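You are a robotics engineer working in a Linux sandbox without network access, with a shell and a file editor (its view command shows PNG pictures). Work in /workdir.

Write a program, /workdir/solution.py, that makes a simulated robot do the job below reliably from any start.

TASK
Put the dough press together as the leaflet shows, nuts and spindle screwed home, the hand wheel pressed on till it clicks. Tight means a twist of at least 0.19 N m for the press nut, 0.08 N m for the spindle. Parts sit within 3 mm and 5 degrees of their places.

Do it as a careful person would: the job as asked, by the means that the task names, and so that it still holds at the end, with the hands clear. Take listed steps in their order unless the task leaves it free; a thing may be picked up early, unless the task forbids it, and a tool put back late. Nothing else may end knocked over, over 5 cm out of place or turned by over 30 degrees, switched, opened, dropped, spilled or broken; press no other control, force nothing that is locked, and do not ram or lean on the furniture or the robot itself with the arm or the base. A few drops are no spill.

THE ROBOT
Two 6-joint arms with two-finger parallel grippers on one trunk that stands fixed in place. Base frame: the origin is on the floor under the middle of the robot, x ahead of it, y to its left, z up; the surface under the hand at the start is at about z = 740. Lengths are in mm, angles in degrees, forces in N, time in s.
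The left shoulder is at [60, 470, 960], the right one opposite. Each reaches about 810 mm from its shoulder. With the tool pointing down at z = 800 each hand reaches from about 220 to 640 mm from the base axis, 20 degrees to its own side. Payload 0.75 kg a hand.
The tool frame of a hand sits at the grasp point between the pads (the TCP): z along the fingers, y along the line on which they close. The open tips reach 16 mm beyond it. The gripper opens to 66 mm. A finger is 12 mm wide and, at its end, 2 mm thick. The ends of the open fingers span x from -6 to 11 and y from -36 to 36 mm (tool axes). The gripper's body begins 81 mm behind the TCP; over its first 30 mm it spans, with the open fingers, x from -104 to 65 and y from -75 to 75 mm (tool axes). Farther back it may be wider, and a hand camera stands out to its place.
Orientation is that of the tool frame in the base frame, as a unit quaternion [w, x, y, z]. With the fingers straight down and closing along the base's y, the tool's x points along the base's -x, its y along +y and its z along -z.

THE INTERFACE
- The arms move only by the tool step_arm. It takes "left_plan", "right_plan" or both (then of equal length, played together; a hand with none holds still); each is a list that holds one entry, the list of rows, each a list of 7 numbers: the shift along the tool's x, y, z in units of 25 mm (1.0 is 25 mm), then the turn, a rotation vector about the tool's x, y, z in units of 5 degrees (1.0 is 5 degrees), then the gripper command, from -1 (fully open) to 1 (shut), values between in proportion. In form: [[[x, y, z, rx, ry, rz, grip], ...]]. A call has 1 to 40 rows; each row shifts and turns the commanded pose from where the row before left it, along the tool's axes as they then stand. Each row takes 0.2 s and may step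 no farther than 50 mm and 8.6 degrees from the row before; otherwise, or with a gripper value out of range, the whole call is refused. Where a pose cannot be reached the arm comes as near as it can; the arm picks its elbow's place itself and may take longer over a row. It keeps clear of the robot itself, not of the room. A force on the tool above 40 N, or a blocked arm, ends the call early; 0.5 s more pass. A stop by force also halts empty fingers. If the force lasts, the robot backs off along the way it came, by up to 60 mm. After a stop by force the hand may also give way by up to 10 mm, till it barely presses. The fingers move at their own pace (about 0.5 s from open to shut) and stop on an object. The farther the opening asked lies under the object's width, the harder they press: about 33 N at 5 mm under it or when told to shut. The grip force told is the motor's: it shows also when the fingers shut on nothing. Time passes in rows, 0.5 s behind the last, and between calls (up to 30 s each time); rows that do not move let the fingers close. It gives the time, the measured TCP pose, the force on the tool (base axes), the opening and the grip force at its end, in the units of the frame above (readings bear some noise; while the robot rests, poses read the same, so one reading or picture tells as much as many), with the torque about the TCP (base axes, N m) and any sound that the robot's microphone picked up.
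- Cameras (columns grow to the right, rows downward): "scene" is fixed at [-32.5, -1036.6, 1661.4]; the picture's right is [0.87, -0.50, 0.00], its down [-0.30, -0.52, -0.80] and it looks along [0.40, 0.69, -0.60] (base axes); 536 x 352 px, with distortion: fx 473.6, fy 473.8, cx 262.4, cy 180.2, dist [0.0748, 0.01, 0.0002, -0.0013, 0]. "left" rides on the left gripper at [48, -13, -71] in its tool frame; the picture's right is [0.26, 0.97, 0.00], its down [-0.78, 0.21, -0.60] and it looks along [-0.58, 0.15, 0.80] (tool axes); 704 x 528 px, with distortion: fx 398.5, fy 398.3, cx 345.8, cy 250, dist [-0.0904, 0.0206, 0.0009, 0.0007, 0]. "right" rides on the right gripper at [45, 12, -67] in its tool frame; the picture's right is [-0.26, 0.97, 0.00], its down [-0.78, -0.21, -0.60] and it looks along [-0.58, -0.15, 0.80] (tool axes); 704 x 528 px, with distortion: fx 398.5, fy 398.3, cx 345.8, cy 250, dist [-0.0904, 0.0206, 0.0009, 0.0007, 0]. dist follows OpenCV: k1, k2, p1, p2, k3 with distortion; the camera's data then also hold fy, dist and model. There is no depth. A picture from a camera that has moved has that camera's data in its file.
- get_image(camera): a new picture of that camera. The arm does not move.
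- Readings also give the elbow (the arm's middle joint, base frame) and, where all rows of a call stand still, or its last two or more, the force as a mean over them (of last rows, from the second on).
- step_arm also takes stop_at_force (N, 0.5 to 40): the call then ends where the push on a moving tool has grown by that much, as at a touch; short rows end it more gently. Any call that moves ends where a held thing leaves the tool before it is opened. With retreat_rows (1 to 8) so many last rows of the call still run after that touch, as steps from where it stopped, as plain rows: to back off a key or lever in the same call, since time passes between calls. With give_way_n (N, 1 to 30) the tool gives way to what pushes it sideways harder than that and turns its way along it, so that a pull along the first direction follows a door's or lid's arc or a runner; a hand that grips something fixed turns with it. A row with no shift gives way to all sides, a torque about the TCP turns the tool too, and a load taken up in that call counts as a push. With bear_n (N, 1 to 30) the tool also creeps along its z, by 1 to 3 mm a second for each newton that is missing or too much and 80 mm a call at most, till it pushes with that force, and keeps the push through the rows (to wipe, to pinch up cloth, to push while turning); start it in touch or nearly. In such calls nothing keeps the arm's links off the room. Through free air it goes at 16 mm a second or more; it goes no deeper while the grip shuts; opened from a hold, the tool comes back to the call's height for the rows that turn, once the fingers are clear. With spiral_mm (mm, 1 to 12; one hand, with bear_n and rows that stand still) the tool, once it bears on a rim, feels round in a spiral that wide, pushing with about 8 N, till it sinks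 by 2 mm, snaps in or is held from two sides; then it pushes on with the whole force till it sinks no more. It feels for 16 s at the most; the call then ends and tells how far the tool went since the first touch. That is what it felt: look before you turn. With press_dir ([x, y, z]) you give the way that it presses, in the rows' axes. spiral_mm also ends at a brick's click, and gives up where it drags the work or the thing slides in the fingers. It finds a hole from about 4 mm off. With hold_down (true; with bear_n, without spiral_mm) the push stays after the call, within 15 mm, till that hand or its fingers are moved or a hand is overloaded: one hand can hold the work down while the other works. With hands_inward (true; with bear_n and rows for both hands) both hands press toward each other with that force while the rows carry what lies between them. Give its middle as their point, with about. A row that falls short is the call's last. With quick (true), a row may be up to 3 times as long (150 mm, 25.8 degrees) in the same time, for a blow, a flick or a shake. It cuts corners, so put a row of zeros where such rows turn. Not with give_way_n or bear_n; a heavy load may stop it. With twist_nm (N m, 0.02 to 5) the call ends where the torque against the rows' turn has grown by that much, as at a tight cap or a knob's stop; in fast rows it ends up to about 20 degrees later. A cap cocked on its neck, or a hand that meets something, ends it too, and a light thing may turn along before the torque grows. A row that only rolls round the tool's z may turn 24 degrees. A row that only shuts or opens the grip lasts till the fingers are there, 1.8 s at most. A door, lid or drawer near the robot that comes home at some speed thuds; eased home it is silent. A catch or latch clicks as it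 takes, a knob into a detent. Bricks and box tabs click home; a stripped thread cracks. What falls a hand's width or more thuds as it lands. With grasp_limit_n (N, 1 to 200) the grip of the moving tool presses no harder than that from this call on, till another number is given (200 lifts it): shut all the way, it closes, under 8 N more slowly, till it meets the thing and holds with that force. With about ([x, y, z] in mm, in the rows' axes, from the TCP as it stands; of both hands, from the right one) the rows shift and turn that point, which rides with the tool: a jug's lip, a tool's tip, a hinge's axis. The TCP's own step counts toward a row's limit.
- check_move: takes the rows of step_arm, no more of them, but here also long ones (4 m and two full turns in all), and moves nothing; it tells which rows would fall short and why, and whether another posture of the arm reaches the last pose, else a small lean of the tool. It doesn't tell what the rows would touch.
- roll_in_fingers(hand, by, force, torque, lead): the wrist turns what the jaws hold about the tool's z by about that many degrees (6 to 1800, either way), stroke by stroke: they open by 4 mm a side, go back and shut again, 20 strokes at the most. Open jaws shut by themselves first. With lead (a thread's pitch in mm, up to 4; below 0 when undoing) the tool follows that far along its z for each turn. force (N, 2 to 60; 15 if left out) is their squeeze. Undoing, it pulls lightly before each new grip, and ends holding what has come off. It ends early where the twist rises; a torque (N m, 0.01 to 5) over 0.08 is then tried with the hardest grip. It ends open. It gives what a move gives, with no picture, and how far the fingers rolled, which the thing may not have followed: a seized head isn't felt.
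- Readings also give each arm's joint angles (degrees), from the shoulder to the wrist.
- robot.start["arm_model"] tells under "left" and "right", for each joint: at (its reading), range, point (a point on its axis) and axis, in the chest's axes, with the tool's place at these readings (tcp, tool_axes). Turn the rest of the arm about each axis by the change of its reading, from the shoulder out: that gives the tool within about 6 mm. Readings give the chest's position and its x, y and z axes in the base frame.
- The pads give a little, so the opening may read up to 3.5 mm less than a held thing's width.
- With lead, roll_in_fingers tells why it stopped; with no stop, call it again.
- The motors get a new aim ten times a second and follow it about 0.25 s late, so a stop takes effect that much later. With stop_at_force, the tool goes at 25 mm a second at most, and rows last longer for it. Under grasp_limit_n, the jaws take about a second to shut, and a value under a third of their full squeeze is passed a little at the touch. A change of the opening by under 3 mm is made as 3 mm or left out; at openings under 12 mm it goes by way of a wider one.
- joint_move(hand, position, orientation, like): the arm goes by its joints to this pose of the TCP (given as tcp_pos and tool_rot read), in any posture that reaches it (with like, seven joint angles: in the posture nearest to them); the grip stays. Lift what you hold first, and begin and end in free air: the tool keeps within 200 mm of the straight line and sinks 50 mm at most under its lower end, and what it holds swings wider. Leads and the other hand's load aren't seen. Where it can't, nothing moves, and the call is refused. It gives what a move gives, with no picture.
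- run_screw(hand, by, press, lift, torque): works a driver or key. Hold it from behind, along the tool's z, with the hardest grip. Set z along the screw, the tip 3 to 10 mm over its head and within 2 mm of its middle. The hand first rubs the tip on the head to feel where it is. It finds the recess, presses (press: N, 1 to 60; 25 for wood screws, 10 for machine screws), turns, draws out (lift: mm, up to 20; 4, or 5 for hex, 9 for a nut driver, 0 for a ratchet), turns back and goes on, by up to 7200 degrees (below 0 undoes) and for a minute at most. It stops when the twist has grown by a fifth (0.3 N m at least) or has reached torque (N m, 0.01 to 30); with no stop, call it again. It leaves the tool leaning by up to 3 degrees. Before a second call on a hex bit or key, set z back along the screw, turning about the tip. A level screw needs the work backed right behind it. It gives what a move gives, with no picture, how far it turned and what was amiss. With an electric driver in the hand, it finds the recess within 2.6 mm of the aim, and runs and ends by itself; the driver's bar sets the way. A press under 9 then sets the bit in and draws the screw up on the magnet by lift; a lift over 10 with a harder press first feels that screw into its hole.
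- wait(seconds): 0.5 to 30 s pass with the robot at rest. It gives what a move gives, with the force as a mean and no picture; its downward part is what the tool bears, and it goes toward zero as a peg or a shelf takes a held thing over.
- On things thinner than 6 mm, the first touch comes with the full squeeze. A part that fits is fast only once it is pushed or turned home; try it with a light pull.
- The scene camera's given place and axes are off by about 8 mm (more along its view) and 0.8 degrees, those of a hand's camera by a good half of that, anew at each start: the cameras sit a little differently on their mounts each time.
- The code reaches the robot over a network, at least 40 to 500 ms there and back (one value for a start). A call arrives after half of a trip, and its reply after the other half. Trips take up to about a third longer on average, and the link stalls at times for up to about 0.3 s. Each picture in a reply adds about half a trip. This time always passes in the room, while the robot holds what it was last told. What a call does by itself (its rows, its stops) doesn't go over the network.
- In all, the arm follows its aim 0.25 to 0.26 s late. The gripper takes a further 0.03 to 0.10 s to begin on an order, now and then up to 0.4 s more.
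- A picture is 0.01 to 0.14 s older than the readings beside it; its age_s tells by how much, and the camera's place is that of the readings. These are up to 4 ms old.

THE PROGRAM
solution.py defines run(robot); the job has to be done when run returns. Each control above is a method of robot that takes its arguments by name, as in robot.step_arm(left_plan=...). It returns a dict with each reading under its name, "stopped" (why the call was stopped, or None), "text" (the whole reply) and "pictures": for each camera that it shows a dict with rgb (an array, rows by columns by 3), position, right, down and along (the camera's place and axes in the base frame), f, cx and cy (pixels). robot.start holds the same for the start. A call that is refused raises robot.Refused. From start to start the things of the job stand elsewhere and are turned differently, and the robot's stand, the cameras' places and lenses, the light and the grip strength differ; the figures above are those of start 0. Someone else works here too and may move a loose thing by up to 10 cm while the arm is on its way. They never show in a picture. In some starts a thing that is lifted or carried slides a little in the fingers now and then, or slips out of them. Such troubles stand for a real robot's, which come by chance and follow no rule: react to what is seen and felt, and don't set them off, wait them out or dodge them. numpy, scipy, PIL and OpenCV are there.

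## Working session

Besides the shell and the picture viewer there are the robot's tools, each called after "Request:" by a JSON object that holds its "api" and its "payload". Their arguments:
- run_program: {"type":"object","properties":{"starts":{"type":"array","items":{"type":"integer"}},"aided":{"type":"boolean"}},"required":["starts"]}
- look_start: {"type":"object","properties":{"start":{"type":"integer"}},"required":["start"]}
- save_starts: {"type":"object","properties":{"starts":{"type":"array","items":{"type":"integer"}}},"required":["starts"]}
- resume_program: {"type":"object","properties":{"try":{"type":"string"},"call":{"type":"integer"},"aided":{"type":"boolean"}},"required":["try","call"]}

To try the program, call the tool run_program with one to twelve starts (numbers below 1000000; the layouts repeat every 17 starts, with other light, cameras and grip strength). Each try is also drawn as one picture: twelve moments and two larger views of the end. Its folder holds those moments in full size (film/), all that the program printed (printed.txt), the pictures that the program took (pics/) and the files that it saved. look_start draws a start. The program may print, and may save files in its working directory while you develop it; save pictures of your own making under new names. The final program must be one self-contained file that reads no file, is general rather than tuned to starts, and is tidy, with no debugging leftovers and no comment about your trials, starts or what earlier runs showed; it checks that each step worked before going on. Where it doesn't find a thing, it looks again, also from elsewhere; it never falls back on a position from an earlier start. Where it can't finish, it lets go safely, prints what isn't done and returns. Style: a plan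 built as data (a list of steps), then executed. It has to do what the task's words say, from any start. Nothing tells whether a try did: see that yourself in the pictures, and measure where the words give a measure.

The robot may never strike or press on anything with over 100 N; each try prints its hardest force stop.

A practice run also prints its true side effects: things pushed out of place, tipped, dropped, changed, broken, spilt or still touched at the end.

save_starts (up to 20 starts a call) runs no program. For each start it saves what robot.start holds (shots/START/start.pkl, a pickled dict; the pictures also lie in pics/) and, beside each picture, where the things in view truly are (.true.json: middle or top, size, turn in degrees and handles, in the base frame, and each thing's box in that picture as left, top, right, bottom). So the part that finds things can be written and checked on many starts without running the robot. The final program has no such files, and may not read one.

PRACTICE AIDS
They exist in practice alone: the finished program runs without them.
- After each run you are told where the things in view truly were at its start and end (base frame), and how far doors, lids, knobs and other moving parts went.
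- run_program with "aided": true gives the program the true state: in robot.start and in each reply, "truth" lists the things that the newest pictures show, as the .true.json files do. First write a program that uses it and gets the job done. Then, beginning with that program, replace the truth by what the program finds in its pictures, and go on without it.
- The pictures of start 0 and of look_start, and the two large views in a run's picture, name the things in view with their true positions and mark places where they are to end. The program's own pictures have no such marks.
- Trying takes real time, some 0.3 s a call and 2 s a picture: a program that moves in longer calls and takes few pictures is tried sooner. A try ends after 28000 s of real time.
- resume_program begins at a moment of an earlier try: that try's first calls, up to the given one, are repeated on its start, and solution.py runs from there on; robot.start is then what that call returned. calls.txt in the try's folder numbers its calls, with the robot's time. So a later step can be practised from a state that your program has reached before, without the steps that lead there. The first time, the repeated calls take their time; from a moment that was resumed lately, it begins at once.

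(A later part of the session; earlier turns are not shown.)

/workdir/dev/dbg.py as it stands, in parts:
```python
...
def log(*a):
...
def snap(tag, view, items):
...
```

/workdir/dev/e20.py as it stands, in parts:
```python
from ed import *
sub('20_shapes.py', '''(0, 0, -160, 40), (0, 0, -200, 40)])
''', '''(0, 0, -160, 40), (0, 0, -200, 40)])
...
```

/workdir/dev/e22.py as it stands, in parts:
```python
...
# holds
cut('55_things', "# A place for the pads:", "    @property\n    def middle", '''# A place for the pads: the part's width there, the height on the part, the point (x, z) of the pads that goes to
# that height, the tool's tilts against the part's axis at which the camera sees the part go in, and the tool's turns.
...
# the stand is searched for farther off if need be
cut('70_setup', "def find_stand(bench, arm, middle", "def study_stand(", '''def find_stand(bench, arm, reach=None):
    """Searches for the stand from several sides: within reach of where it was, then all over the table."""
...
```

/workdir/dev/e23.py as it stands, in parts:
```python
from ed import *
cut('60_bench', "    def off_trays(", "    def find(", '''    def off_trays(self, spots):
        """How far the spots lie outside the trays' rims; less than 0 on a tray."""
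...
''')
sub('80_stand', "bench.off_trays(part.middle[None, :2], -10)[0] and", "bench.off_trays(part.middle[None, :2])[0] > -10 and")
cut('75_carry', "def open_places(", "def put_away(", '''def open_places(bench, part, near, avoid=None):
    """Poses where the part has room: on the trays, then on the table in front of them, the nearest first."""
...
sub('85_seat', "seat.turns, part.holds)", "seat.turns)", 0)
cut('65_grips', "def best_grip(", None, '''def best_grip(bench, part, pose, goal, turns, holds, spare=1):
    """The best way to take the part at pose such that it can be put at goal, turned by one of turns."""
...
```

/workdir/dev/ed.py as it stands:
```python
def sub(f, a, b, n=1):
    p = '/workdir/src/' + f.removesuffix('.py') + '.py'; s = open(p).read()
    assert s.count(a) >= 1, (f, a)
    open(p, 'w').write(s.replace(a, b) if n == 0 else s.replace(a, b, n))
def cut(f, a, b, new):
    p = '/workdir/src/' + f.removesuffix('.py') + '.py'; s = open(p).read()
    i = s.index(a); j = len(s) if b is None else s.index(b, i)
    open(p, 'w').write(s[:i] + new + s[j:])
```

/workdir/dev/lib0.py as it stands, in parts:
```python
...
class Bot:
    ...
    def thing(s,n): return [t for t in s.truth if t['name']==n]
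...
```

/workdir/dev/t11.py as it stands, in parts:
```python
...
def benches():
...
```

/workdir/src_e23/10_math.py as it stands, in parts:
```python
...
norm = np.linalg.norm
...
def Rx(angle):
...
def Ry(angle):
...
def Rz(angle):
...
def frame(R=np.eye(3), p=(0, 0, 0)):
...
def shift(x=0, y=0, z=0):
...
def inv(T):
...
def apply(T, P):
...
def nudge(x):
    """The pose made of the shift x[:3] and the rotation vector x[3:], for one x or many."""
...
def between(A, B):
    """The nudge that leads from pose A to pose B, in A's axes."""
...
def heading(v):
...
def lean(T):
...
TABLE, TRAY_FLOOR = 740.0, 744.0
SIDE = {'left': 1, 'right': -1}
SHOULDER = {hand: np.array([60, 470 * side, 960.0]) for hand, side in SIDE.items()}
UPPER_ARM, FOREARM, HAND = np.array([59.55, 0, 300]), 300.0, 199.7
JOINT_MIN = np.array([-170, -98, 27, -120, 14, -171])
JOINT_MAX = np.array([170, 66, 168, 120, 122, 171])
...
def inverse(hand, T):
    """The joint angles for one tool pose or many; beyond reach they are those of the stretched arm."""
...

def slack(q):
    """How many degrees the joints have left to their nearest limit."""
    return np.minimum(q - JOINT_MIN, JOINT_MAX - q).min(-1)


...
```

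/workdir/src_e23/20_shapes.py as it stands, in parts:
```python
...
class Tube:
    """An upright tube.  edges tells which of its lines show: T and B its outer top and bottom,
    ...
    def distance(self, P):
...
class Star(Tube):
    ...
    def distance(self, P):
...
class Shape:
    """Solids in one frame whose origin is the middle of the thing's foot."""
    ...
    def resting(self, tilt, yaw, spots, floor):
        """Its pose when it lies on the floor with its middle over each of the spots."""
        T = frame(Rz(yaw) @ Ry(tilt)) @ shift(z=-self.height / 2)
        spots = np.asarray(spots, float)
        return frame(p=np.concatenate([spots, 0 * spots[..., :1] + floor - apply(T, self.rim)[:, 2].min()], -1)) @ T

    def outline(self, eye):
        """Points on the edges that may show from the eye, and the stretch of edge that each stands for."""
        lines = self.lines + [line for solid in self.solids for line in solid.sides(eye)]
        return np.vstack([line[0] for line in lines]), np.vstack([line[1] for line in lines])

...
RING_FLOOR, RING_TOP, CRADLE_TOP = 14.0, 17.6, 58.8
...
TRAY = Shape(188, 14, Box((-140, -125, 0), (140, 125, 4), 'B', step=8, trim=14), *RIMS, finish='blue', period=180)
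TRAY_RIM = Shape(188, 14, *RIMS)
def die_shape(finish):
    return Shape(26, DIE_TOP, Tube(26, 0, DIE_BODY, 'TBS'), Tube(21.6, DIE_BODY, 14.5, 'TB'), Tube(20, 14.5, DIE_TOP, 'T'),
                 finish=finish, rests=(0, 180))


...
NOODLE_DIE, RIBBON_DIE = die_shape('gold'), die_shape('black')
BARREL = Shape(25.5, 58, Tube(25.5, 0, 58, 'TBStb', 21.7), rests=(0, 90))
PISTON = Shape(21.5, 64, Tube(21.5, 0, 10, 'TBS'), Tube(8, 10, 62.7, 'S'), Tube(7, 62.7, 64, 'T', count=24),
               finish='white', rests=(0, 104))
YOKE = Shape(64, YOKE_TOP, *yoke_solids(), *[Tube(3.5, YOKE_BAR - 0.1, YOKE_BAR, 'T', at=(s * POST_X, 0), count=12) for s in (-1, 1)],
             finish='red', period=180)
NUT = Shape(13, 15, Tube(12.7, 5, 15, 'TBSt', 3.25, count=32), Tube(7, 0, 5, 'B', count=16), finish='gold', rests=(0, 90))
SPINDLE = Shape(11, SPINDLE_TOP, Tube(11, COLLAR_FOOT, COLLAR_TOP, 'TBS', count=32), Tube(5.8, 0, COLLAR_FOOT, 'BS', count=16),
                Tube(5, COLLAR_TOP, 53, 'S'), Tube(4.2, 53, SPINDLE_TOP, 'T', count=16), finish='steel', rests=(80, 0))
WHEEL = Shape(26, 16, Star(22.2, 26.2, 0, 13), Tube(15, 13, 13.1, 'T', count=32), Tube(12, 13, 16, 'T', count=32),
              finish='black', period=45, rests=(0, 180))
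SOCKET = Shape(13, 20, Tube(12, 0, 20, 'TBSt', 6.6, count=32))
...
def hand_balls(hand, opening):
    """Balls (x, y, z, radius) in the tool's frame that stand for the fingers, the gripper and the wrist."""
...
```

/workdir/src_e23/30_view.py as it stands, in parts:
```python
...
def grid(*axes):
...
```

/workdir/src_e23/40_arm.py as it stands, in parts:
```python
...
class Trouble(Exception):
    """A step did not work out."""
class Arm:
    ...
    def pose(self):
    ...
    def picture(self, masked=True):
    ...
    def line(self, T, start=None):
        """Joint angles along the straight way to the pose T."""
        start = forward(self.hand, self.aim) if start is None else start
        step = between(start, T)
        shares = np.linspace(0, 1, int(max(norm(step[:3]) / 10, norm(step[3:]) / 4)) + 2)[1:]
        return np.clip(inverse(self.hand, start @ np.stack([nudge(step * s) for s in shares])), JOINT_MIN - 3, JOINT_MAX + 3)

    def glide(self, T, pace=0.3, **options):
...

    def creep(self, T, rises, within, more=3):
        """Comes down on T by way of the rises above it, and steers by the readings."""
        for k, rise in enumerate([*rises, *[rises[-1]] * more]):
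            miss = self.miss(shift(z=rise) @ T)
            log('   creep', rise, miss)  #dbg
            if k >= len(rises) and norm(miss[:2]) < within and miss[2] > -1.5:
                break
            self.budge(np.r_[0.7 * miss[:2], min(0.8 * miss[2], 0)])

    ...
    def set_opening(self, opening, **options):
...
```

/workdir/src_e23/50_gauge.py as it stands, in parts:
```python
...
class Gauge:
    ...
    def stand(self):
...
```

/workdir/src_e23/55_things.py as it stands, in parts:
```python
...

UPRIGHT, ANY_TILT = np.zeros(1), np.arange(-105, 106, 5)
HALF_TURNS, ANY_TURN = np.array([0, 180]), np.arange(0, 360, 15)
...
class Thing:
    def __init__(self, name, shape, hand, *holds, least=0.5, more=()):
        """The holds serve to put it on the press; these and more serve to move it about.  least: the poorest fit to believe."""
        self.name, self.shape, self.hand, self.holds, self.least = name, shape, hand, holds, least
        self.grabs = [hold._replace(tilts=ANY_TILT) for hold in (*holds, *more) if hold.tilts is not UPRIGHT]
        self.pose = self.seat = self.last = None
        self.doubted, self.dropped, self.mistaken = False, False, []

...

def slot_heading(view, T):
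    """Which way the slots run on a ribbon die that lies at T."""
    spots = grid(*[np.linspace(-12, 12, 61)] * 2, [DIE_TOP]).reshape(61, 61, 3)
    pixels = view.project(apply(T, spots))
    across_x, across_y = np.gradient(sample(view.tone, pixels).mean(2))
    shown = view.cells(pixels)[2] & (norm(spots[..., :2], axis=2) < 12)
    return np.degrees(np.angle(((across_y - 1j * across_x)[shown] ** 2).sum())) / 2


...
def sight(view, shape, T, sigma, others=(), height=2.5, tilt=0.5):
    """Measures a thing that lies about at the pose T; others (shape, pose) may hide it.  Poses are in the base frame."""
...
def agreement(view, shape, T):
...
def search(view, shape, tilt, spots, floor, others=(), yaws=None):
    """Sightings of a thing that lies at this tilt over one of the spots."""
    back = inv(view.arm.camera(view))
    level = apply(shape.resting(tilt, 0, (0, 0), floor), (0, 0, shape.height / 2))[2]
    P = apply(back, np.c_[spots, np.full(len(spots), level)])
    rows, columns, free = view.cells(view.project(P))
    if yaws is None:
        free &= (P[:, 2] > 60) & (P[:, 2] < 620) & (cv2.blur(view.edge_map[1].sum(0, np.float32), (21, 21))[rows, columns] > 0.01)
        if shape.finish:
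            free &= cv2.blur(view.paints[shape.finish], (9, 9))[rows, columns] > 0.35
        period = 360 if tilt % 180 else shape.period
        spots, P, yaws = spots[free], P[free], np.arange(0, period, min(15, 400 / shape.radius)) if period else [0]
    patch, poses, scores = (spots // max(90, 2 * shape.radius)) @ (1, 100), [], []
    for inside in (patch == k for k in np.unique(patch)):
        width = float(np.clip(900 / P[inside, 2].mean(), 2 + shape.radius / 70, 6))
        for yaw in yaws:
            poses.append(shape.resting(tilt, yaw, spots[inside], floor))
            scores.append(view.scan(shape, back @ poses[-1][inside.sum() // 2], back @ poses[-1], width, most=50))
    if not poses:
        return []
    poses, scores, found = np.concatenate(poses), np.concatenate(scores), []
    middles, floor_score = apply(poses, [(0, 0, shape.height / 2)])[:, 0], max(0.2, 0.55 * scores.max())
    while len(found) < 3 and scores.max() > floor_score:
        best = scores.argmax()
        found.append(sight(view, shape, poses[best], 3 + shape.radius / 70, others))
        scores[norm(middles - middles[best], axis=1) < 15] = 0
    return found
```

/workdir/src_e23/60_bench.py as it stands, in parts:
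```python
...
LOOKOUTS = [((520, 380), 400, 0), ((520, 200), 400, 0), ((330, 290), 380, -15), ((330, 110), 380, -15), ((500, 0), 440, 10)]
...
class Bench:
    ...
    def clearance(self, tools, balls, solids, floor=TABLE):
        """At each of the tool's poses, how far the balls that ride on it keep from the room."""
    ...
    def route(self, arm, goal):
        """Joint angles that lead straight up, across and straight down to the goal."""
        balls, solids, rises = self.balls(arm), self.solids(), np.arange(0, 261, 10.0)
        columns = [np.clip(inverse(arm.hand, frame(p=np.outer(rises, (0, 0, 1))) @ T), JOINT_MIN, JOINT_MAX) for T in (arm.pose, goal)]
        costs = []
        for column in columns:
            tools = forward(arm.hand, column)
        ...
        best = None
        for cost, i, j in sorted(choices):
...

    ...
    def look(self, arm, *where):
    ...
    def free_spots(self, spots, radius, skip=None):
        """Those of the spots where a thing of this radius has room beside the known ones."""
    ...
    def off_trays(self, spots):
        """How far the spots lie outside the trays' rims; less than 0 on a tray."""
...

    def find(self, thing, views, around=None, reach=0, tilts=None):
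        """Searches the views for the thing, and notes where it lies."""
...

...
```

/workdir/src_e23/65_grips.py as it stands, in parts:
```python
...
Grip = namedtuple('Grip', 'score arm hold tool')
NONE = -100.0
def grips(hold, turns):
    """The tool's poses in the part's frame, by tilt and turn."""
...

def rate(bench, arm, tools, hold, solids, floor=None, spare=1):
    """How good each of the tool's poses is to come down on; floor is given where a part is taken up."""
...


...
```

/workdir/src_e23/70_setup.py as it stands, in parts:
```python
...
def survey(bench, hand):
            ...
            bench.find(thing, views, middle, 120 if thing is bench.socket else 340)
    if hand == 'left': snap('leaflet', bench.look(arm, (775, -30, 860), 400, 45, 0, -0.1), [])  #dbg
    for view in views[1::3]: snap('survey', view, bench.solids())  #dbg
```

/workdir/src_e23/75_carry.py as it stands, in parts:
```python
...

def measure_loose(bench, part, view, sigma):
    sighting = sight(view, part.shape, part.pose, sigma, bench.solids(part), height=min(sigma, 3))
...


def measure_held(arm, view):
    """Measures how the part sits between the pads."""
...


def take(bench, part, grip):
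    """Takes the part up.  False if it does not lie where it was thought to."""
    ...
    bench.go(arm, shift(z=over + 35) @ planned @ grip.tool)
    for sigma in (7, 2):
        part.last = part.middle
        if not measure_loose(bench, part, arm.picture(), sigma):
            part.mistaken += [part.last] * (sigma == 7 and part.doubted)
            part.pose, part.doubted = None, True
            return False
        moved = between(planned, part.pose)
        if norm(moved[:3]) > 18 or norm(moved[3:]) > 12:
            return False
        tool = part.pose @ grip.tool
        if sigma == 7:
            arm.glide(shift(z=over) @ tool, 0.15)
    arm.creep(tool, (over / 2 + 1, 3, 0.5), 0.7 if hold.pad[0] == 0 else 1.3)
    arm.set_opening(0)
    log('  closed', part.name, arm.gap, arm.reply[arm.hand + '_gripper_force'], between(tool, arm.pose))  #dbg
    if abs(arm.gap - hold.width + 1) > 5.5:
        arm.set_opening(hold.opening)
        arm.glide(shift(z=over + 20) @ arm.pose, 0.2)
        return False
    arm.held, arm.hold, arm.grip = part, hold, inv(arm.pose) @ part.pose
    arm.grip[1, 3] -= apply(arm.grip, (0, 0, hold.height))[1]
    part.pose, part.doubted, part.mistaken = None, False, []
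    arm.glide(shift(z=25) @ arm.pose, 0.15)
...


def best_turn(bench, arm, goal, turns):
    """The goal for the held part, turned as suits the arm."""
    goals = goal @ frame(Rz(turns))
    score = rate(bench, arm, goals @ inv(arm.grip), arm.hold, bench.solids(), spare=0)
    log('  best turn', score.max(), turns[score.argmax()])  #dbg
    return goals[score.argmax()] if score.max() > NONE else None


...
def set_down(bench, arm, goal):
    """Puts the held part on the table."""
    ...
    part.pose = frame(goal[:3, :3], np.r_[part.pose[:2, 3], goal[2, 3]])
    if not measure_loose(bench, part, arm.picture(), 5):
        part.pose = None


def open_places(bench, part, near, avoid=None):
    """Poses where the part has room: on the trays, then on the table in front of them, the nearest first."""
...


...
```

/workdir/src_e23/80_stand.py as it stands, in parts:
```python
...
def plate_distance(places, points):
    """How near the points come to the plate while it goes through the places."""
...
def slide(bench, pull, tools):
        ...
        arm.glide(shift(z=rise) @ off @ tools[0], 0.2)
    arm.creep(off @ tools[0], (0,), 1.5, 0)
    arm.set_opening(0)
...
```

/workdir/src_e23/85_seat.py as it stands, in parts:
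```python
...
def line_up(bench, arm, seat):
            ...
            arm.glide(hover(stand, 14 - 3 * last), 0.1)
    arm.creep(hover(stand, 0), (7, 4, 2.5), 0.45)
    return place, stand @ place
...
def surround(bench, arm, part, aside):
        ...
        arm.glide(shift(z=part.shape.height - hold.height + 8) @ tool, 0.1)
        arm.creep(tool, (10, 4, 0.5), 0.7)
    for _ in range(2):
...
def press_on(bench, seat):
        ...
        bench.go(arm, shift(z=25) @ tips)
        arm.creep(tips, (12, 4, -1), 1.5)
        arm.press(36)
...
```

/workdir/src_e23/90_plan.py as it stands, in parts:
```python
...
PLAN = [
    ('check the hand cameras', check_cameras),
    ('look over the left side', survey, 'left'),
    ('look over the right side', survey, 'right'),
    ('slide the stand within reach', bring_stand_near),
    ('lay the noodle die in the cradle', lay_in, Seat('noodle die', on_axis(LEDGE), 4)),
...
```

View /tmp/a.jpg

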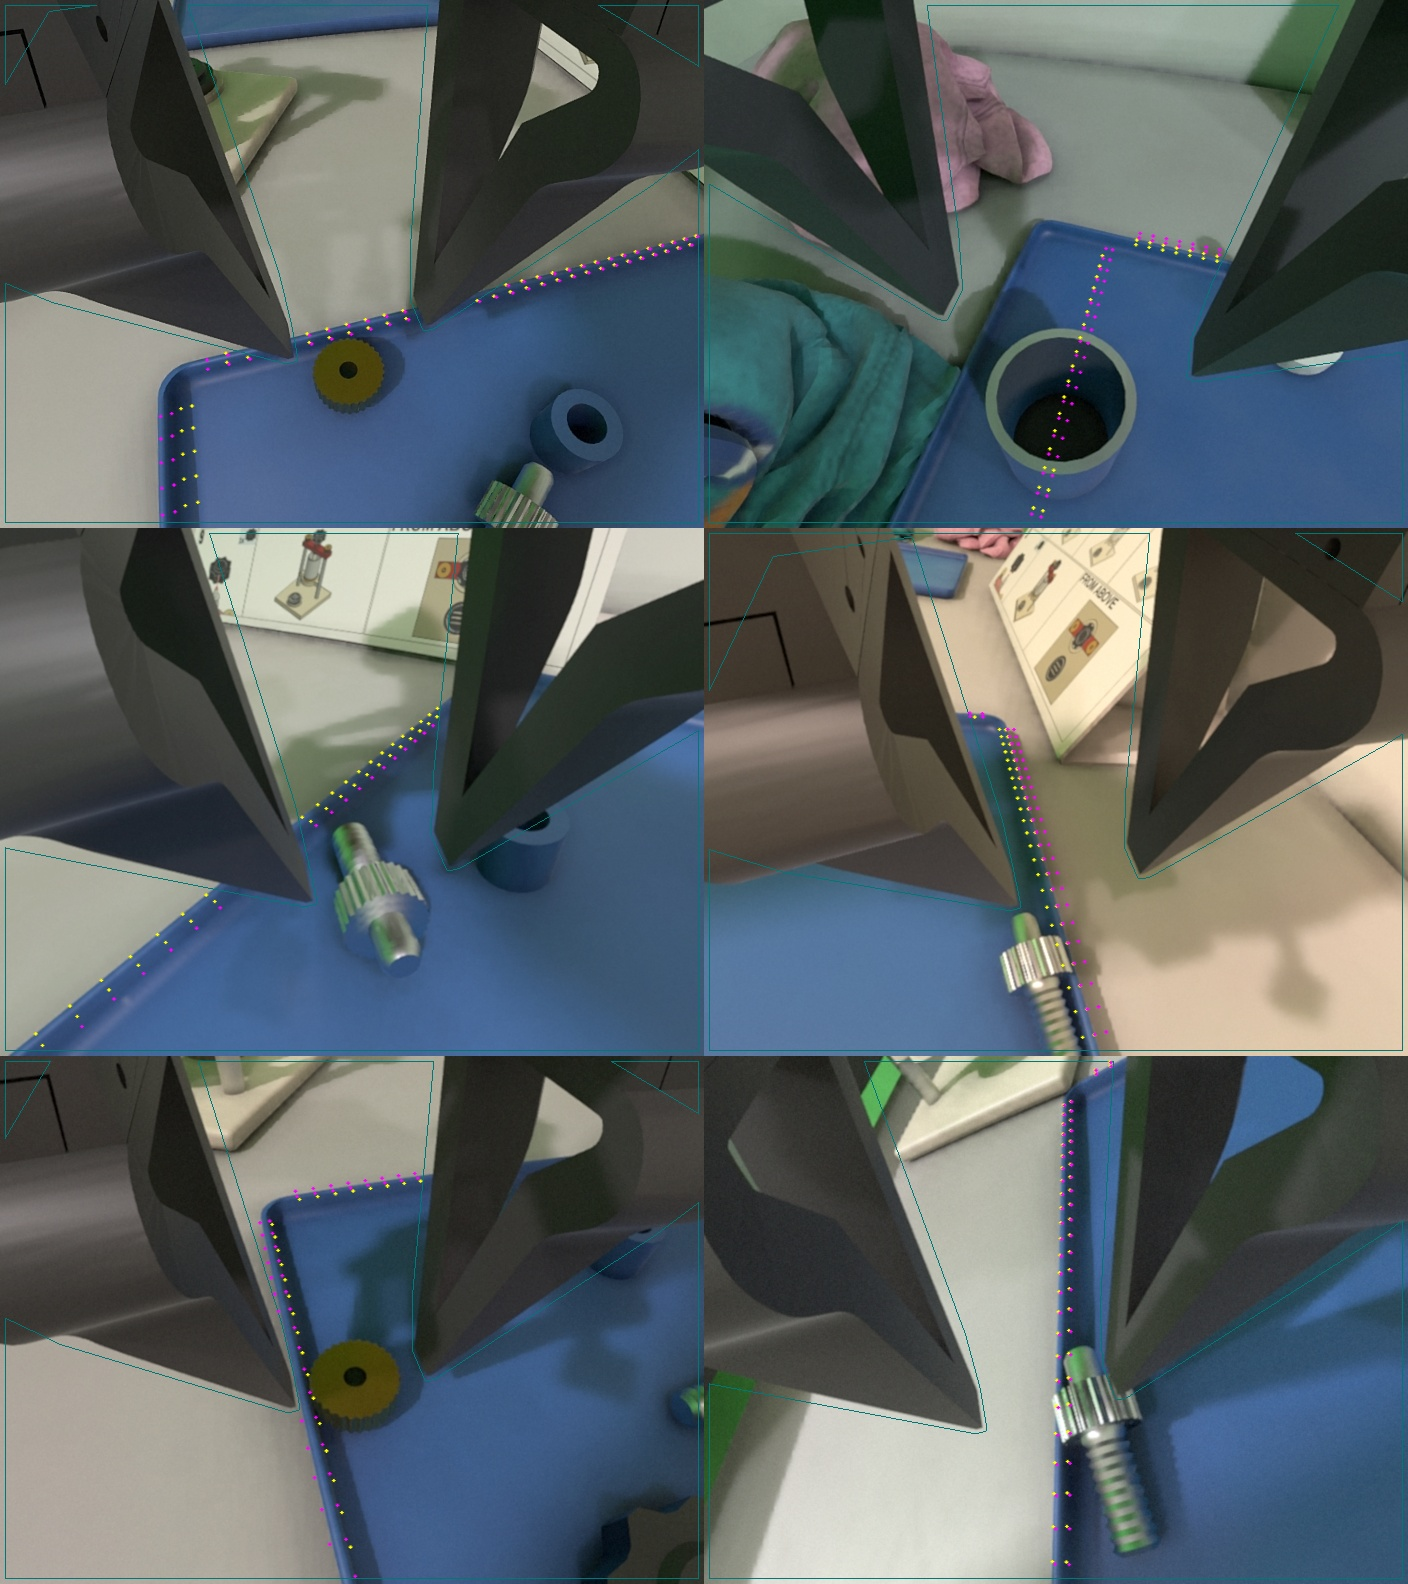

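```bash
cd /workdir/dev; cat > e24.py <<'E'
from ed import *
# ---- reach
sub('10_math', "UPPER_ARM, FOREARM, HAND = np.array([59.55, 0, 300]), 300.0, 199.7", "UPPER_ARM, FOREARM, HAND, STRETCH = np.array([59.55, 0, 300]), 300.0, 199.7, 600.0")
sub('10_math', "def slack(q):", '''def within_reach(hand, T):
    """The poses T; those that are too far lean outward, just enough."""
    axis, out = T[..., :3, 2], T[..., :3, 3] - SHOULDER[hand]
    far = norm(out, axis=-1, keepdims=True)
    angle = np.arccos(np.clip((axis * out).sum(-1, keepdims=True) / far, -1, 1))
    most = np.arccos(np.clip((far ** 2 + HAND ** 2 - STRETCH ** 2) / (2 * far * HAND), -1, 1))
    swing = np.cross(axis, out) / far / np.maximum(np.sin(angle), 1e-6) * np.degrees(np.maximum(angle - most, 0))
    return frame(nudge(np.concatenate([0 * swing, swing], -1))[..., :3, :3] @ T[..., :3, :3], T[..., :3, 3])


def joints_for(hand, T, beyond=0):
    return np.clip(inverse(hand, within_reach(hand, T)), JOINT_MIN - beyond, JOINT_MAX + beyond)


def slack(q):''')
sub('40_arm', "np.clip(inverse(self.hand, start @ np.stack([nudge(step * s) for s in shares])), JOINT_MIN - 3, JOINT_MAX + 3)", "joints_for(self.hand, start @ nudge(np.outer(shares, step)), 3)")
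sub('60_bench', "np.clip(inverse(arm.hand, frame(p=np.outer(rises, (0, 0, 1))) @ T), JOINT_MIN, JOINT_MAX)", "joints_for(arm.hand, frame(p=np.outer(rises, (0, 0, 1))) @ T)")
sub('40_arm', '''    def creep(self, T, rises, within, more=3):
        """Comes down on T by way of the rises above it, and steers by the readings."""
        for k, rise in enumerate([*rises, *[rises[-1]] * more]):
            miss = self.miss(shift(z=rise) @ T)
            log('   creep', rise, miss)  #dbg
            if k >= len(rises) and norm(miss[:2]) < within and miss[2] > -1.5:
                break
''', '''    def creep(self, T, rises, within=1.5):
        """Comes down on T by way of the rises above it, and steers by the readings."""
        for k, rise in enumerate([*rises, *[rises[-1]] * 2]):
            miss = self.miss(shift(z=rise) @ T)
            log('   creep', rise, miss)  #dbg
            if k >= len(rises) and norm(miss[:2]) < within and miss[2] > -1.5:
                break
''')
sub('80_stand', "arm.creep(off @ tools[0], (0,), 1.5, 0)", "arm.creep(off @ tools[0], (0,), 4)")
sub('85_seat', "(7, 4, 2.5), 0.45)", "(7, 4, 2.5), 1.1)")
sub('85_seat', "(10, 4, 0.5), 0.7)", "(10, 4, 0.5))")
sub('85_seat', "(12, 4, -1), 1.5)", "(12, 4, -1))")
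sub('75_carry', ", 0.7 if hold.pad[0] == 0 else 1.3)", ")")

# ---- rests
sub('20_shapes', "frame(Rz(yaw) @ Ry(tilt)) @ shift(z=-self.height / 2)", "frame(Rz(yaw) @ Rx(tilt)) @ shift(z=-self.height / 2)")
sub('20_shapes', "finish=finish, rests=(0, 180))", "finish=finish, rests=(0, 180, 90))")
sub('20_shapes', "finish='red', period=180)", "finish='red', period=180, rests=(0, 90))")
sub('20_shapes', "NUT = Shape(13, 15, Tube(12.7, 5, 15, 'TBSt', 3.25, count=32), Tube(7, 0, 5, 'B', count=16), finish='gold', rests=(0, 90))",
    "NUT = Shape(13, 15, Tube(12.7, 5, 15, 'TBSt', 3.25, count=32), Tube(7, 0, 5, 'TBb', 3.25, count=24), finish='gold', rests=(0, 180, 90))")
sub('20_shapes', "period=45, rests=(0, 180))", "period=45, rests=(0, 180, 90))")
sub('20_shapes', "    def outline(self, eye):", '''    def lowest(self, T):
        return apply(T, self.rim)[:, 2].min()

    def outline(self, eye):''')
sub('20_shapes', "floor - apply(T, self.rim)[:, 2].min()", "floor - self.lowest(T)")

cut('55_things', "UPRIGHT, ANY_TILT", "def slot_heading", '''UPRIGHT, ANY_TILT = np.zeros(1), np.arange(-180, 180, 5)
HALF_TURNS, ANY_TURN = np.array([0, 180]), np.arange(0, 360, 15)

# A place for the pads: the part's width there, the height on the part, the point (x, z) of the pads that goes to that
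# height, the tool's tilts against the part's axis at which the camera sees the part go in, the tool's turns, and by
# how much wider than the part the fingers open.
Hold = namedtuple('Hold', 'width height pad tilts turns play', defaults=[np.arange(-25, 71, 5), ANY_TURN, 10])
Hold.opening = property(lambda hold: hold.width + hold.play)


class Thing:
    def __init__(self, name, shape, hand, *holds, least=0.5, more=()):
        """The holds serve to put it on the press; these and more serve to move it about.  least: the poorest fit to believe."""
        self.name, self.shape, self.hand, self.holds, self.least = name, shape, hand, holds, least
        self.grabs = [hold._replace(tilts=ANY_TILT) for hold in (*holds, *more) if hold.tilts is not UPRIGHT]
        self.pose = self.seat = self.last = None
        self.dropped, self.mistaken = False, []

    @property
    def middle(self):
        return apply(self.pose, (0, 0, self.shape.height / 2))

    @property
    def rests(self):
        return self.shape.rests if self.dropped else self.shape.rests[:1]

    def lose(self, near):
        self.pose, self.seat, self.last, self.dropped = None, None, near, True

    def believes(self, sighting):
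        return sighting.quality >= self.least and sighting.seen >= 22 and sighting.quality + sighting.paint / 2 >= self.least + 0.2

    def is_sure(self, sighting):
        return sighting.merit >= self.least + 0.8 or sighting.quality >= self.least + 0.2


def parts():
    """The parts of the press, the easiest to tell first."""
    def at_tips(width, height):
        return Hold(width, height, (3.5, 13), play=6)

    wheel = Hold(49.5, 7.5, (3.5, 11), turns=np.arange(22.5, 360, 45))
    return [*[Thing(name, shape, 'left', Hold(52, 8.5, (3.5, 12)), more=[at_tips(52, 4), at_tips(52, 10)])
              for name, shape in (('noodle die', NOODLE_DIE), ('ribbon die', RIBBON_DIE))],
            Thing('piston', PISTON, 'left', Hold(16, 56, (3.5, 8)), more=[Hold(16, 40, (3.5, 12)), Hold(43, 5, (3.5, 11))]),
            Thing('barrel', BARREL, 'left', Hold(51, 40, (3, 5)), least=0.6, more=[Hold(51, 29, (3.5, 8))]),
            Thing('yoke', YOKE, 'right', Hold(26, 7.5, (3.5, 11), turns=HALF_TURNS), Hold(24, 17, (3.5, 12.5))),
            Thing('hand wheel', WHEEL, 'right', wheel, more=[wheel._replace(height=11, pad=(3.5, 13), play=7)]),
            *[Thing(name, NUT, 'right', Hold(25.4, 9.5, (1.5, 11), UPRIGHT), Hold(25.4, 9.5, (3.5, 11)),
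                    more=[at_tips(25.4, 7), at_tips(25.4, 13)]) for name in ('first nut', 'second nut')],
            Thing('spindle', SPINDLE, 'right', Hold(22, 37, (1.5, 11), UPRIGHT), Hold(22, 36, (3, 9), np.arange(55, 71, 5)),
                  least=0.4, more=[Hold(11.6, 20, (3.5, 11)), at_tips(10, 49)])]


''')
sub('55_things', '''    middles, floor_score = apply(poses, [(0, 0, shape.height / 2)])[:, 0], max(0.2, 0.55 * scores.max())
    while len(found) < 3 and scores.max() > floor_score:
        best = scores.argmax()
        found.append(sight(view, shape, poses[best], 3 + shape.radius / 70, others))
        scores[norm(middles - middles[best], axis=1) < 15] = 0
''', '''    ends, least = apply(poses, [(0, 0, 0), (0, 0, shape.height)]), max(0.2, 0.55 * scores.max())
    while len(found) < 3 and scores.max() > least:
        best = scores.argmax()
        found.append(sight(view, shape, poses[best], 3 + shape.radius / 70, others))
        scores[norm(ends - ends[best], axis=2).max(1) < 18] = 0
''')

cut('60_bench', "    def find(self, thing", None, '''    def sightings(self, thing, views, around=None, reach=0):
        """Searches the views for the thing; the best sighting comes first."""
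        others, found, levels = self.solids(thing), [], []
        if thing.shape is TRAY:
            spots, yaws = grid(np.arange(420, 640, 8.0), SIDE[thing.hand] * np.arange(110, 480, 8.0)), np.arange(-20, 21, 4)
        else:
            spots, yaws = grid(np.arange(190, 790, 4.0), np.arange(-680, 680, 4.0)), None
            if around is not None:
                spots = spots[norm(spots - around[:2], axis=1) < reach]
            for wrong in thing.mistaken:
                spots = spots[norm(spots - wrong[:2], axis=1) > 15]
            if thing.dropped:
                on_stand = spots[plate_distance(self.gauge.state[None, 24:], spots) < 0]
                levels = [(on_stand, TABLE + RING_FLOOR), (on_stand, TABLE + CRADLE_TOP)] * bool(len(on_stand))
            spots = self.free_spots(spots, min(thing.shape.radius, thing.shape.height / 2) - 5, thing)
        for view in views:
            for tilt in thing.rests:
                for some, floor in [(spots, (TABLE + TRAY_FLOOR) / 2), *levels]:
                    found += search(view, thing.shape, tilt, some, floor, others, yaws)
        found = [one for one in found if thing.believes(one) and one.paint >= 0.55]
        if thing.shape is TRAY:
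            found = [one._replace(merit=sum(agreement(view, TRAY, one.pose) for view in views)) for one in found]
        found.sort(key=lambda one: -one.merit - 0.1 * (self.off_trays(one.pose[None, :2, 3])[0] < 0))
        log('  find', thing.name, [(one.pose[:3, 3].round().tolist(), round(lean(one.pose)), *np.round(one[1:], 2).tolist()) for one in found[:3]])  #dbg
        return found

    def find(self, thing, *where):
        for sighting in self.sightings(thing, *where)[:1]:
            thing.pose = sighting.pose

    def measure(self, part, view, sigma):
        """Measures a loose part from near by, and gives the sighting if it is to be believed.  Where its place is
        known only roughly, it may as well lie the other way round; one that has fallen may lean on something."""
        others = self.solids(part)
        best = sight(view, part.shape, part.pose, sigma, others, min(sigma, 3))
        log('  loose', part.name, round(lean(part.pose)), best[1:], between(part.pose, best.pose))  #dbg
        for other in self.sightings(part, [view], part.middle, 45)[:1] if sigma > 5 else []:
            if other.merit > best.merit + 0.05 or not part.believes(best):
                best = other
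        if part.dropped or part.shape is SPINDLE:
            other = sight(view, part.shape, best.pose, 2, others, 4, 8)
            log('  leaning', round(lean(other.pose)), other[1:])  #dbg
            best = other if other.quality > best.quality + 0.08 else best
        snap(part.name, view, [(part.shape, best.pose)])  #dbg
        if not part.believes(best):
            return None
        part.pose = best.pose
        part.last = part.middle
        return best

    def lookouts(self, part):
        """The arms and ways of looking for a part: about where it was last, then all over the table."""
        arms = sorted(self.arms.values(), key=lambda arm: (arm.parked, arm.hand != part.hand))
        if part.last is not None:
            spot = (*part.last[:2], TABLE + 10)
            near = [arm for arm in arms if norm(spot - SHOULDER[arm.hand]) < 780]
            yield from ((arm, spot, *way) for arm in near for way in ((280, 0, 0), (340, 0, 60), (300, 25, -60)))
        for arm in sorted(arms, key=lambda arm: arm.hand != part.hand):
            yield from ((arm, (x, SIDE[arm.hand] * y, TABLE + 10), distance, pitch, 0, -0.12) for (x, y), distance, pitch in LOOKOUTS)

    def look_for(self, part):
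        """Searches for a part, and takes a closer look at all that may be it."""
        maybe, seen = [], []
        for arm, *where in self.lookouts(part):
            part.pose = None
            view = self.look(arm, *where)
            snap('lookout', view, [])  #dbg
            for sighting in self.sightings(part, [view])[:2]:
                part.pose = sighting.pose
                if all(norm(part.middle - spot) > 20 for spot in seen):
                    seen.append(part.middle)
                    near = arm if norm(part.middle - SHOULDER[arm.hand]) < 740 else self.arms['left' if part.middle[1] > 0 else 'right']
                    close = self.measure(part, self.look(near, part.middle, 175, 0, 0, -0.05), 7)
                    if close and part.is_sure(close):
                        return
                    maybe += [close] * bool(close)
        part.pose, part.dropped = max(maybe, key=lambda one: one.merit).pose if maybe else None, True
        if not maybe:
            part.mistaken = []
            raise Trouble('the %s is nowhere to be seen' % part.name)
''')

cut('65_grips', "def rate(", None, '''def rate(bench, arm, part, pose, hold, tools, spare=1, taking=False):
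    """How good each of the tool's poses is to come down on, to take the part at this pose or to put it there."""
    balls, solids, floor = hand_balls(arm.hand, hold.opening), bench.solids(part), part.shape.lowest(pose) - 4
    tools, score = pose @ tools, np.full(tools.shape[:-2], NONE)
    joints = np.minimum(slack(inverse(arm.hand, tools)), slack(inverse(arm.hand, shift(z=35) @ tools)))
    ok = (joints > 3 * spare - 1.5) & (lean(tools) > 107)
    ok[ok] = (part.shape.distance(apply(inv(pose) @ tools[ok], balls[:, :3])) - balls[:, 3]).min(-1, initial=9) > -1.5
    if taking or floor < TRAY_FLOOR:
        balls = np.vstack([hand_balls(arm.hand, hold.width)[:24], balls])
    else:
        balls, floor = balls[balls[:, 2] < 8], TABLE - 5
    if ok.any():
        room = np.min([bench.clearance(shift(z=rise) @ tools[ok], balls, solids, floor) for rise in (0, 25, 55)], 0)
        body = (apply(tools[ok], balls[-14:, :3])[..., 2] - balls[-14:, 3]).min(1) - floor - 7
        room, roll = np.minimum(room, body), inverse(arm.hand, tools[ok])[:, 5]
        worth = 0.3 * np.minimum(joints[ok], 10) + 0.8 * np.minimum(room, 8) - 0.04 * (180 - lean(tools[ok])) - 0.012 * abs(roll)
        score[ok] = np.where(room > 2 * spare - 1.5, worth, NONE)
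    return score


def takings(bench, part, pose, holds, spare=1):
    """For each arm and hold, how good each grip is to take the part at this pose."""
    return [(arm, hold, rate(bench, arm, part, pose, hold, grips(hold, hold.turns), spare, True) - 2 * rank)
            for arm in bench.arms.values() for rank, hold in enumerate(holds)]


def best_grip(bench, part, ways, goal, turns, spare=1):
    """The best of the ways to take the part such that it can be put at goal, turned by one of turns."""
    best = Grip(NONE, None, None, None)
    for arm, hold, taking in ways:
        some = taking.max(1) > NONE
        if some.any():
            ends, which = np.unique((hold.turns[:, None] + turns) % 360, return_inverse=True)
            putting = rate(bench, arm, part, goal, hold, grips(hold, ends)[some], spare)[:, which.reshape(len(hold.turns), -1)].max(2)
            score = np.where(np.minimum(taking[some], putting) > NONE, taking[some] + putting, NONE)
            if score.max() > best.score:
                best = Grip(score.max(), arm, hold, grips(hold, hold.turns)[some][np.unravel_index(score.argmax(), score.shape)])
    return best
''')

cut('75_carry', "def measure_loose", "def measure_held", "")
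cut('75_carry', "    for sigma in (7, 2):", "    arm.held, arm.hold, arm.grip", '''    for sigma in (7, 2):
        part.last = part.middle
        if not bench.measure(part, arm.picture(), sigma):
            return miss(part)
        moved = between(planned, part.pose)
        if norm(moved[:3]) > 18 or norm(moved[3:]) > 12:
            return False
        tool = part.pose @ grip.tool
        if sigma == 7:
            arm.glide(shift(z=over) @ tool, 0.15)
    arm.creep(tool, (over / 2 + 1, 3, 0.5))
    arm.set_opening(0)
    log('  closed', part.name, arm.gap, arm.reply[arm.hand + '_gripper_force'], between(tool, arm.pose))  #dbg
    if not -6 < arm.gap - hold.width < 1.7:
        arm.set_opening(hold.opening)
        arm.glide(shift(z=over + 20) @ arm.pose, 0.2, free=False)
        return miss(part)
''')
sub('75_carry', "def take(bench", '''def miss(part):
    """Notes that the part was not to be had where it seemed to lie; at the second time that place is ruled out."""
    if part.missed is not None and norm(part.missed - part.last) < 8:
        part.mistaken.append(part.last)
    part.pose, part.missed = None, part.last
    return False


def take(bench''')
sub('55_things', "self.pose = self.seat = self.last = None", "self.pose = self.seat = self.last = self.missed = None")
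sub('75_carry', "part.pose, part.doubted, part.mistaken = None, False, []", "part.pose, part.missed, part.mistaken = None, None, []")
sub('75_carry', '''    goals = goal @ frame(Rz(turns))
    score = rate(bench, arm, goals @ inv(arm.grip), arm.hold, bench.solids(), spare=0)
''', '''    score = rate(bench, arm, arm.held, goal, arm.hold, frame(Rz(turns)) @ inv(arm.grip), spare=-0.5)
''')
sub('75_carry', "return goals[score.argmax()] if", "return goal @ frame(Rz(turns[score.argmax()])) if")
sub('75_carry', "if not measure_loose(bench, part, arm.picture(), 5):", "if not bench.measure(part, arm.picture(), 5):")
cut('75_carry', "def open_places", None, '''def open_places(bench, part, near, tilt, avoid=None):
    """Poses where the part has room at this tilt: on the trays, then on the table in front of them, the nearest first."""
    size, places = max(part.shape.radius, part.shape.height / 2), []
    spots = bench.free_spots(grid(np.arange(240, 620, 12.0), np.arange(-500, 501, 12.0)), size + 22, part)
    spots = spots[np.argsort(norm(spots - near, axis=1))]
    spots = spots if avoid is None else spots[~avoid(spots, size + 40)]
    off = bench.off_trays(spots)
    for floor, some in ((TRAY_FLOOR, spots[off < -size - 26]), (TABLE, spots[(off > size + 22) & (spots[:, 0] < 420)])):
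        for _ in range(5):
            if len(some):
                places += [part.shape.resting(tilt, yaw, some[0], floor) for yaw in range(0, 360 if tilt else part.shape.period or 1, 30)]
                some = some[norm(some - some[0], axis=1) > 45]
    return places


def put_away(bench, arm):
    """Puts down whatever the hand holds."""
    for tilt in arm.held.shape.rests:
        for place in open_places(bench, arm.held, arm.pose[:2, 3], tilt):
            goal = best_turn(bench, arm, place, ANY_TURN)
            if goal is not None:
                return set_down(bench, arm, goal)
    raise Trouble('there is no room for the %s' % arm.held.name)


def plan_move(bench, part, near, suits, avoid):
    """A grip and an open place for the part: one that suits, else one that will do as a stage on the way.
    A part that lies upside down goes by way of its side."""
    rests = part.shape.rests
    places = open_places(bench, part, near, rests[0], avoid)
    choices = [list(islice(filter(suits, places), 12)), places]
    if rests[-1] and lean(part.pose) > 135:
        choices = [open_places(bench, part, near, rests[-1], avoid)]
    for spare in (1, 0, -1):
        ways = takings(bench, part, part.pose, part.grabs, spare)
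        for some in choices[:1 + (spare < 1)]:
            found = ((best_grip(bench, part, ways, place, ANY_TURN, max(spare, 0)), place) for place in some)
            found = list(islice((pair for pair in found if pair[0].score > NONE), 4))
            if found:
                return max(found, key=lambda pair: pair[0].score)
    raise Trouble('no hand can get at the %s' % part.name)


def move_aside(bench, part, near, suits=lambda place: True, avoid=None):
    grip, place = plan_move(bench, part, near, suits, avoid)
    log(' aside', part.name, grip.score, grip.arm.hand, grip.hold[:2], 180 - lean(grip.tool), round(lean(part.pose)), 'to', round(lean(place)), place[:3, 3], heading(place[:2, 2]))  #dbg
    if take(bench, part, grip):
        goal = best_turn(bench, grip.arm, place, ANY_TURN)
        set_down(bench, grip.arm, place if goal is None else goal)


def fetch(bench, part, place, turns):
    """Gets the part into a hand so that it can go to this place on the stand, by way of the table where a new grip is needed."""
    def grip_at(pose):
        return best_grip(bench, part, takings(bench, part, pose, part.holds), bench.gauge.stand @ place, turns)

    for arm in bench.arms.values():
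        if arm.held is part and best_turn(bench, arm, bench.gauge.stand @ place, turns) is not None:
            return arm
        if arm.held:
            put_away(bench, arm)
    for _ in range(8):
        if part.pose is None:
            bench.look_for(part)
        grip = grip_at(part.pose)
        log(' fetch', part.name, grip.score, grip.arm and (grip.arm.hand, grip.hold.width, 180 - lean(grip.tool), inverse(grip.arm.hand, part.pose @ grip.tool).round()))  #dbg
        if grip.score == NONE:
            move_aside(bench, part, (400, 260 * SIDE[part.hand]), lambda pose: grip_at(pose).score > 9)
        elif take(bench, part, grip):
            return grip.arm
    raise Trouble('the %s cannot be taken up' % part.name)
''')
sub('70_setup', "    if hand == 'left': snap('leaflet', bench.look(arm, (775, -30, 860), 400, 45, 0, -0.1), [])  #dbg\n", "")
E
python e24.py && cd .. && python dev/build.py && python dev/smoke.py; cat dev/t11.py | head -40
```

```text
2069 lines
unused: ['os', 'sys']
unused methods: []
Trying to check the hand cameras: the left camera does not show the fingers
Not done: check the hand cameras; look over the left side; look over the right side; slide the stand within reach; lay the noodle die in the cradle; lay the ribbon die in its ring; set the barrel on the die; put the piston in the barrel; put the yoke on the studs; screw the first nut home; screw the second nut home; screw the spindle home; press the hand wheel on
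from data import *
import time, sys, os
G=Bench.find.__globals__; G['Arm']=lambda robot,h: fake_arm(h,np.eye(4)); G['log']=lambda *a: None
B=pickle.load(open('benches.pkl','rb')); M={'press barrel':'barrel','press nut':'first nut','press nut2':'second nut'}
def benches():
    cache=pickle.load(open('slid.pkl','rb')) if os.path.exists('slid.pkl') else {}
    for s,(poses,state) in B.items():
        b=Bench(None); b.stand_found=True; b.gauge.state[24:]=state[24:]; poses={M.get(k,k):v for k,v in poses.items()}
        for t in b.things: t.pose=poses[t.name]
        if s not in cache:
            for k in range(8):
                if shortfall(b.gauge.state[24:])<NEAR_ENOUGH: break
                series,tools=plan_slide(b); b.gauge.state[24:]=series[0].places[-1]
            cache[s]=b.gauge.state[24:].copy(); pickle.dump(cache,open('slid.pkl','wb'))
        b.gauge.state[24:]=cache[s]
        yield s,b
def tilt_of(tool): return np.degrees(np.arctan2(tool[2,0],-tool[2,2]))
if __name__=='__main__':
  for s,b in benches():
    print(s,b.gauge.state[24:].round(),end=' ')
    for step in PLAN[4:]:
        seat=step[2]; p=b.parts[seat.part]; place=b.gauge.stand@shift(z=seat.stop)@seat.place
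        if p.name=='spindle':
            print('\n    spindle heading',round(wrap(heading(-p.pose[:2,2])-heading(p.middle-SHOULDER['right']))),'dist',round(norm((p.middle-SHOULDER['right'])[:2])),end=' ')
            for tl in (np.arange(30,71,5),np.arange(-70,-29,5)):
                g=best_grip(b,p,p.pose,place,seat.turns,[Hold(22,36,(3,9),tl)],b.arms.values())
                print('--' if g.score==NONE else '%s %.0f/%.0f'%(g.arm.hand[0],g.score,tilt_of(g.tool)),end='; ')
        else:
          for lo in (-70,-15):
            holds=[h._replace(tilts=h.tilts[h.tilts>=lo]) for h in (p.holds[:1] if 'nut' in p.name else p.holds)]
            g=best_grip(b,p,p.pose,place,seat.turns,holds,b.arms.values())
            print(p.name[:3],'--' if g.score==NONE else '%s %.0f/%.0f'%(g.arm.hand[0],g.score,tilt_of(g.tool)),end='; ')
            if g.score==NONE or tilt_of(g.tool)>-16: break
        p.seat=seat.place
    print()
```

```bash
cd /workdir/dev; cat > e25.py <<'E'
from ed import *
cut('75_carry', "def plan_move", "def move_aside", '''def plan_move(bench, part, near, suits, avoid):
    """A grip and an open place that suits the part.  One that has to be turned far goes by way of its side."""
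    def can_be_righted(pose):
        upright = part.shape.resting(rests[0], 0, apply(pose, (0, 0, part.shape.height / 2))[:2], part.shape.lowest(pose))
        return best_grip(bench, part, takings(bench, part, pose, part.grabs, 0.5), upright, ANY_TURN, 0.5).score > NONE

    rests = part.shape.rests
    places = open_places(bench, part, near, rests[0], avoid)
    sides = open_places(bench, part, near, rests[-1], avoid) if rests[-1] and lean(part.pose) > 45 else []
    for spare in (1, 0, -1):
        ways = takings(bench, part, part.pose, part.grabs, spare)
        for some, good in [(places, suits), (sides, can_be_righted), (places * (spare < 0), np.any)]:
            found = ((best_grip(bench, part, ways, place, ANY_TURN, max(spare, 0)), place) for place in some)
            found = list(islice(((grip, place) for grip, place in found if grip.score > NONE and good(place)), 3))
            if found:
                return max(found, key=lambda pair: pair[0].score)
    raise Trouble('no hand can get at the %s' % part.name)


''')
E
python e25.py; cat > t20.py <<'E'
from t11 import *
import collections
names=sys.argv[1].split(','); N=int(sys.argv[2]); rng=np.random.default_rng(1)
BB=list(benches())
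seats={s[2].part:s[2] for s in PLAN[4:]}
for name in names:
  name=name.replace('_',' ')
  for tilt in BB[0][1].parts[name].shape.rests:
    res=collections.Counter(); cpu=[]; bad=[]
    for k in range(N):
        s,b=BB[rng.integers(17)]; p=b.parts[name]; keep={t:(t.pose,t.seat) for t in b.things}
        for st in PLAN[4:]:
            if st[2].part==name: break
            b.parts[st[2].part].seat=st[2].place
        tray=b.trays[p.hand=='right']; mode=k%3
        for _ in range(200):
            yaw=rng.uniform(0,360); T=p.shape.resting(tilt,yaw,rng.uniform(-1,1,2)*(160,145) ,TRAY_FLOOR-TABLE)
            P=apply(T,p.shape.rim); lim=np.array([136,121.])
            over=np.maximum(P[:,:2].max(0)-lim,0)-np.maximum(-lim-P[:,:2].min(0),0)
            T[:2,3]-=over; touch=int((over!=0).sum())
            if touch!=min(mode,1) and not (mode==2 and touch==2): continue
            T=frame(Rz(heading(tray.pose[:2,0])),(*tray.pose[:2,3],TABLE))@T
            if all(sh is TRAY_RIM or sh.distance(apply(inv(po),apply(T,p.shape.rim))).min()>1 for sh,po in b.solids(p)): break
        p.pose=T; seat=seats[name]; goal=b.gauge.stand@shift(z=seat.stop)@seat.place
        grip_at=lambda pose: best_grip(b,p,takings(b,p,pose,p.holds),goal,seat.turns)
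        t0=time.process_time(); out='loop'; tr=[]
        for moves in range(5):
            if grip_at(p.pose).score>NONE: out=moves; break
            try: g,pl=plan_move(b,p,(400,260*SIDE[p.hand]),lambda pose: grip_at(pose).score>9,None)
            except Trouble: out='stuck%d'%moves; break
            tr.append((round(g.score),round(180-lean(g.tool)),round(lean(pl)))); p.pose=pl
        cpu.append(time.process_time()-t0); res[(touch,out)]+=1
        if not isinstance(out,int): bad.append((s,touch,T[:2,3].round().tolist(),round(norm((T[:3,3]-SHOULDER[p.hand])[:2])),tr))
        for t,(a,c) in keep.items(): t.pose,t.seat=a,c
    print(name,tilt,sorted(res.items(),key=str),'cpu %.1f max %.1f'%(np.mean(cpu),max(cpu)),bad[:4],flush=True)
E
cd ..; python dev/build.py; cd dev; (timeout 550 python t20.py second_nut,spindle,hand_wheel 9 > /tmp/o1 2>&1 &  timeout 550 python t20.py barrel,piston,ribbon_die,yoke 9 > /tmp/o2 2>&1; wait); cat /tmp/o1 /tmp/o2
```

```text
2070 lines
second nut 0 [((0, 0), 3), ((1, 0), 5), ((1, 1), 1)] cpu 0.3 max 1.9 []
second nut 180 [((0, 1), 3), ((1, 1), 6)] cpu 1.4 max 2.0 []
second nut 90 [((0, 0), 3), ((1, 0), 3), ((1, 1), 2), ((2, 1), 1)] cpu 0.5 max 2.2 []
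spindle 80 [((0, 0), 2), ((0, 1), 1), ((1, 0), 5), ((1, 1), 1)] cpu 0.1 max 0.4 []
spindle 0 [((0, 0), 2), ((0, 1), 1), ((1, 0), 3), ((1, 1), 3)] cpu 0.2 max 0.4 []
hand wheel 0 [((0, 0), 3), ((1, 0), 5), ((2, 1), 1)] cpu 0.1 max 0.5 []
hand wheel 180 [((0, 1), 3), ((1, 1), 6)] cpu 0.7 max 1.3 []
hand wheel 90 [((0, 0), 3), ((1, 0), 5), ((1, 1), 1)] cpu 0.1 max 0.6 []
barrel 0 [((0, 0), 3), ((1, 0), 6)] cpu 0.2 max 0.2 []
barrel 90 [((0, 0), 3), ((1, 0), 5), ((1, 1), 1)] cpu 0.2 max 1.2 []
piston 0 [((0, 0), 3), ((1, 0), 6)] cpu 0.1 max 0.2 []
piston 104 [((0, 1), 3), ((1, 0), 2), ((1, 1), 1), ((1, 2), 2), ((2, 2), 1)] cpu 1.0 max 2.5 []
ribbon die 0 [((0, 0), 3), ((1, 0), 5), ((2, 1), 1)] cpu 0.3 max 1.7 []
ribbon die 180 [((0, 1), 2), ((0, 2), 1), ((1, 1), 2), ((1, 2), 3), ((2, 1), 1)] cpu 1.6 max 2.5 []
ribbon die 90 [((0, 1), 1), ((0, 2), 2), ((1, 0), 3), ((1, 1), 2), ((2, 2), 1)] cpu 0.9 max 2.4 []
yoke 0 [((0, 0), 3), ((1, 0), 4), ((2, 0), 2)] cpu 0.1 max 0.1 []
yoke 90 [((0, 0), 3), ((1, 'stuck0'), 2), ((1, 0), 2), ((2, 'stuck0'), 2)] cpu 0.0 max 0.0 [(27, 1, [558.0, -294.0], 528, []), (25, 1, [633.0, -99.0], 683, []), (19, 2, [645.0, -246.0], 626, []), (17, 2, [632.0, -344.0], 586, [])]
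```

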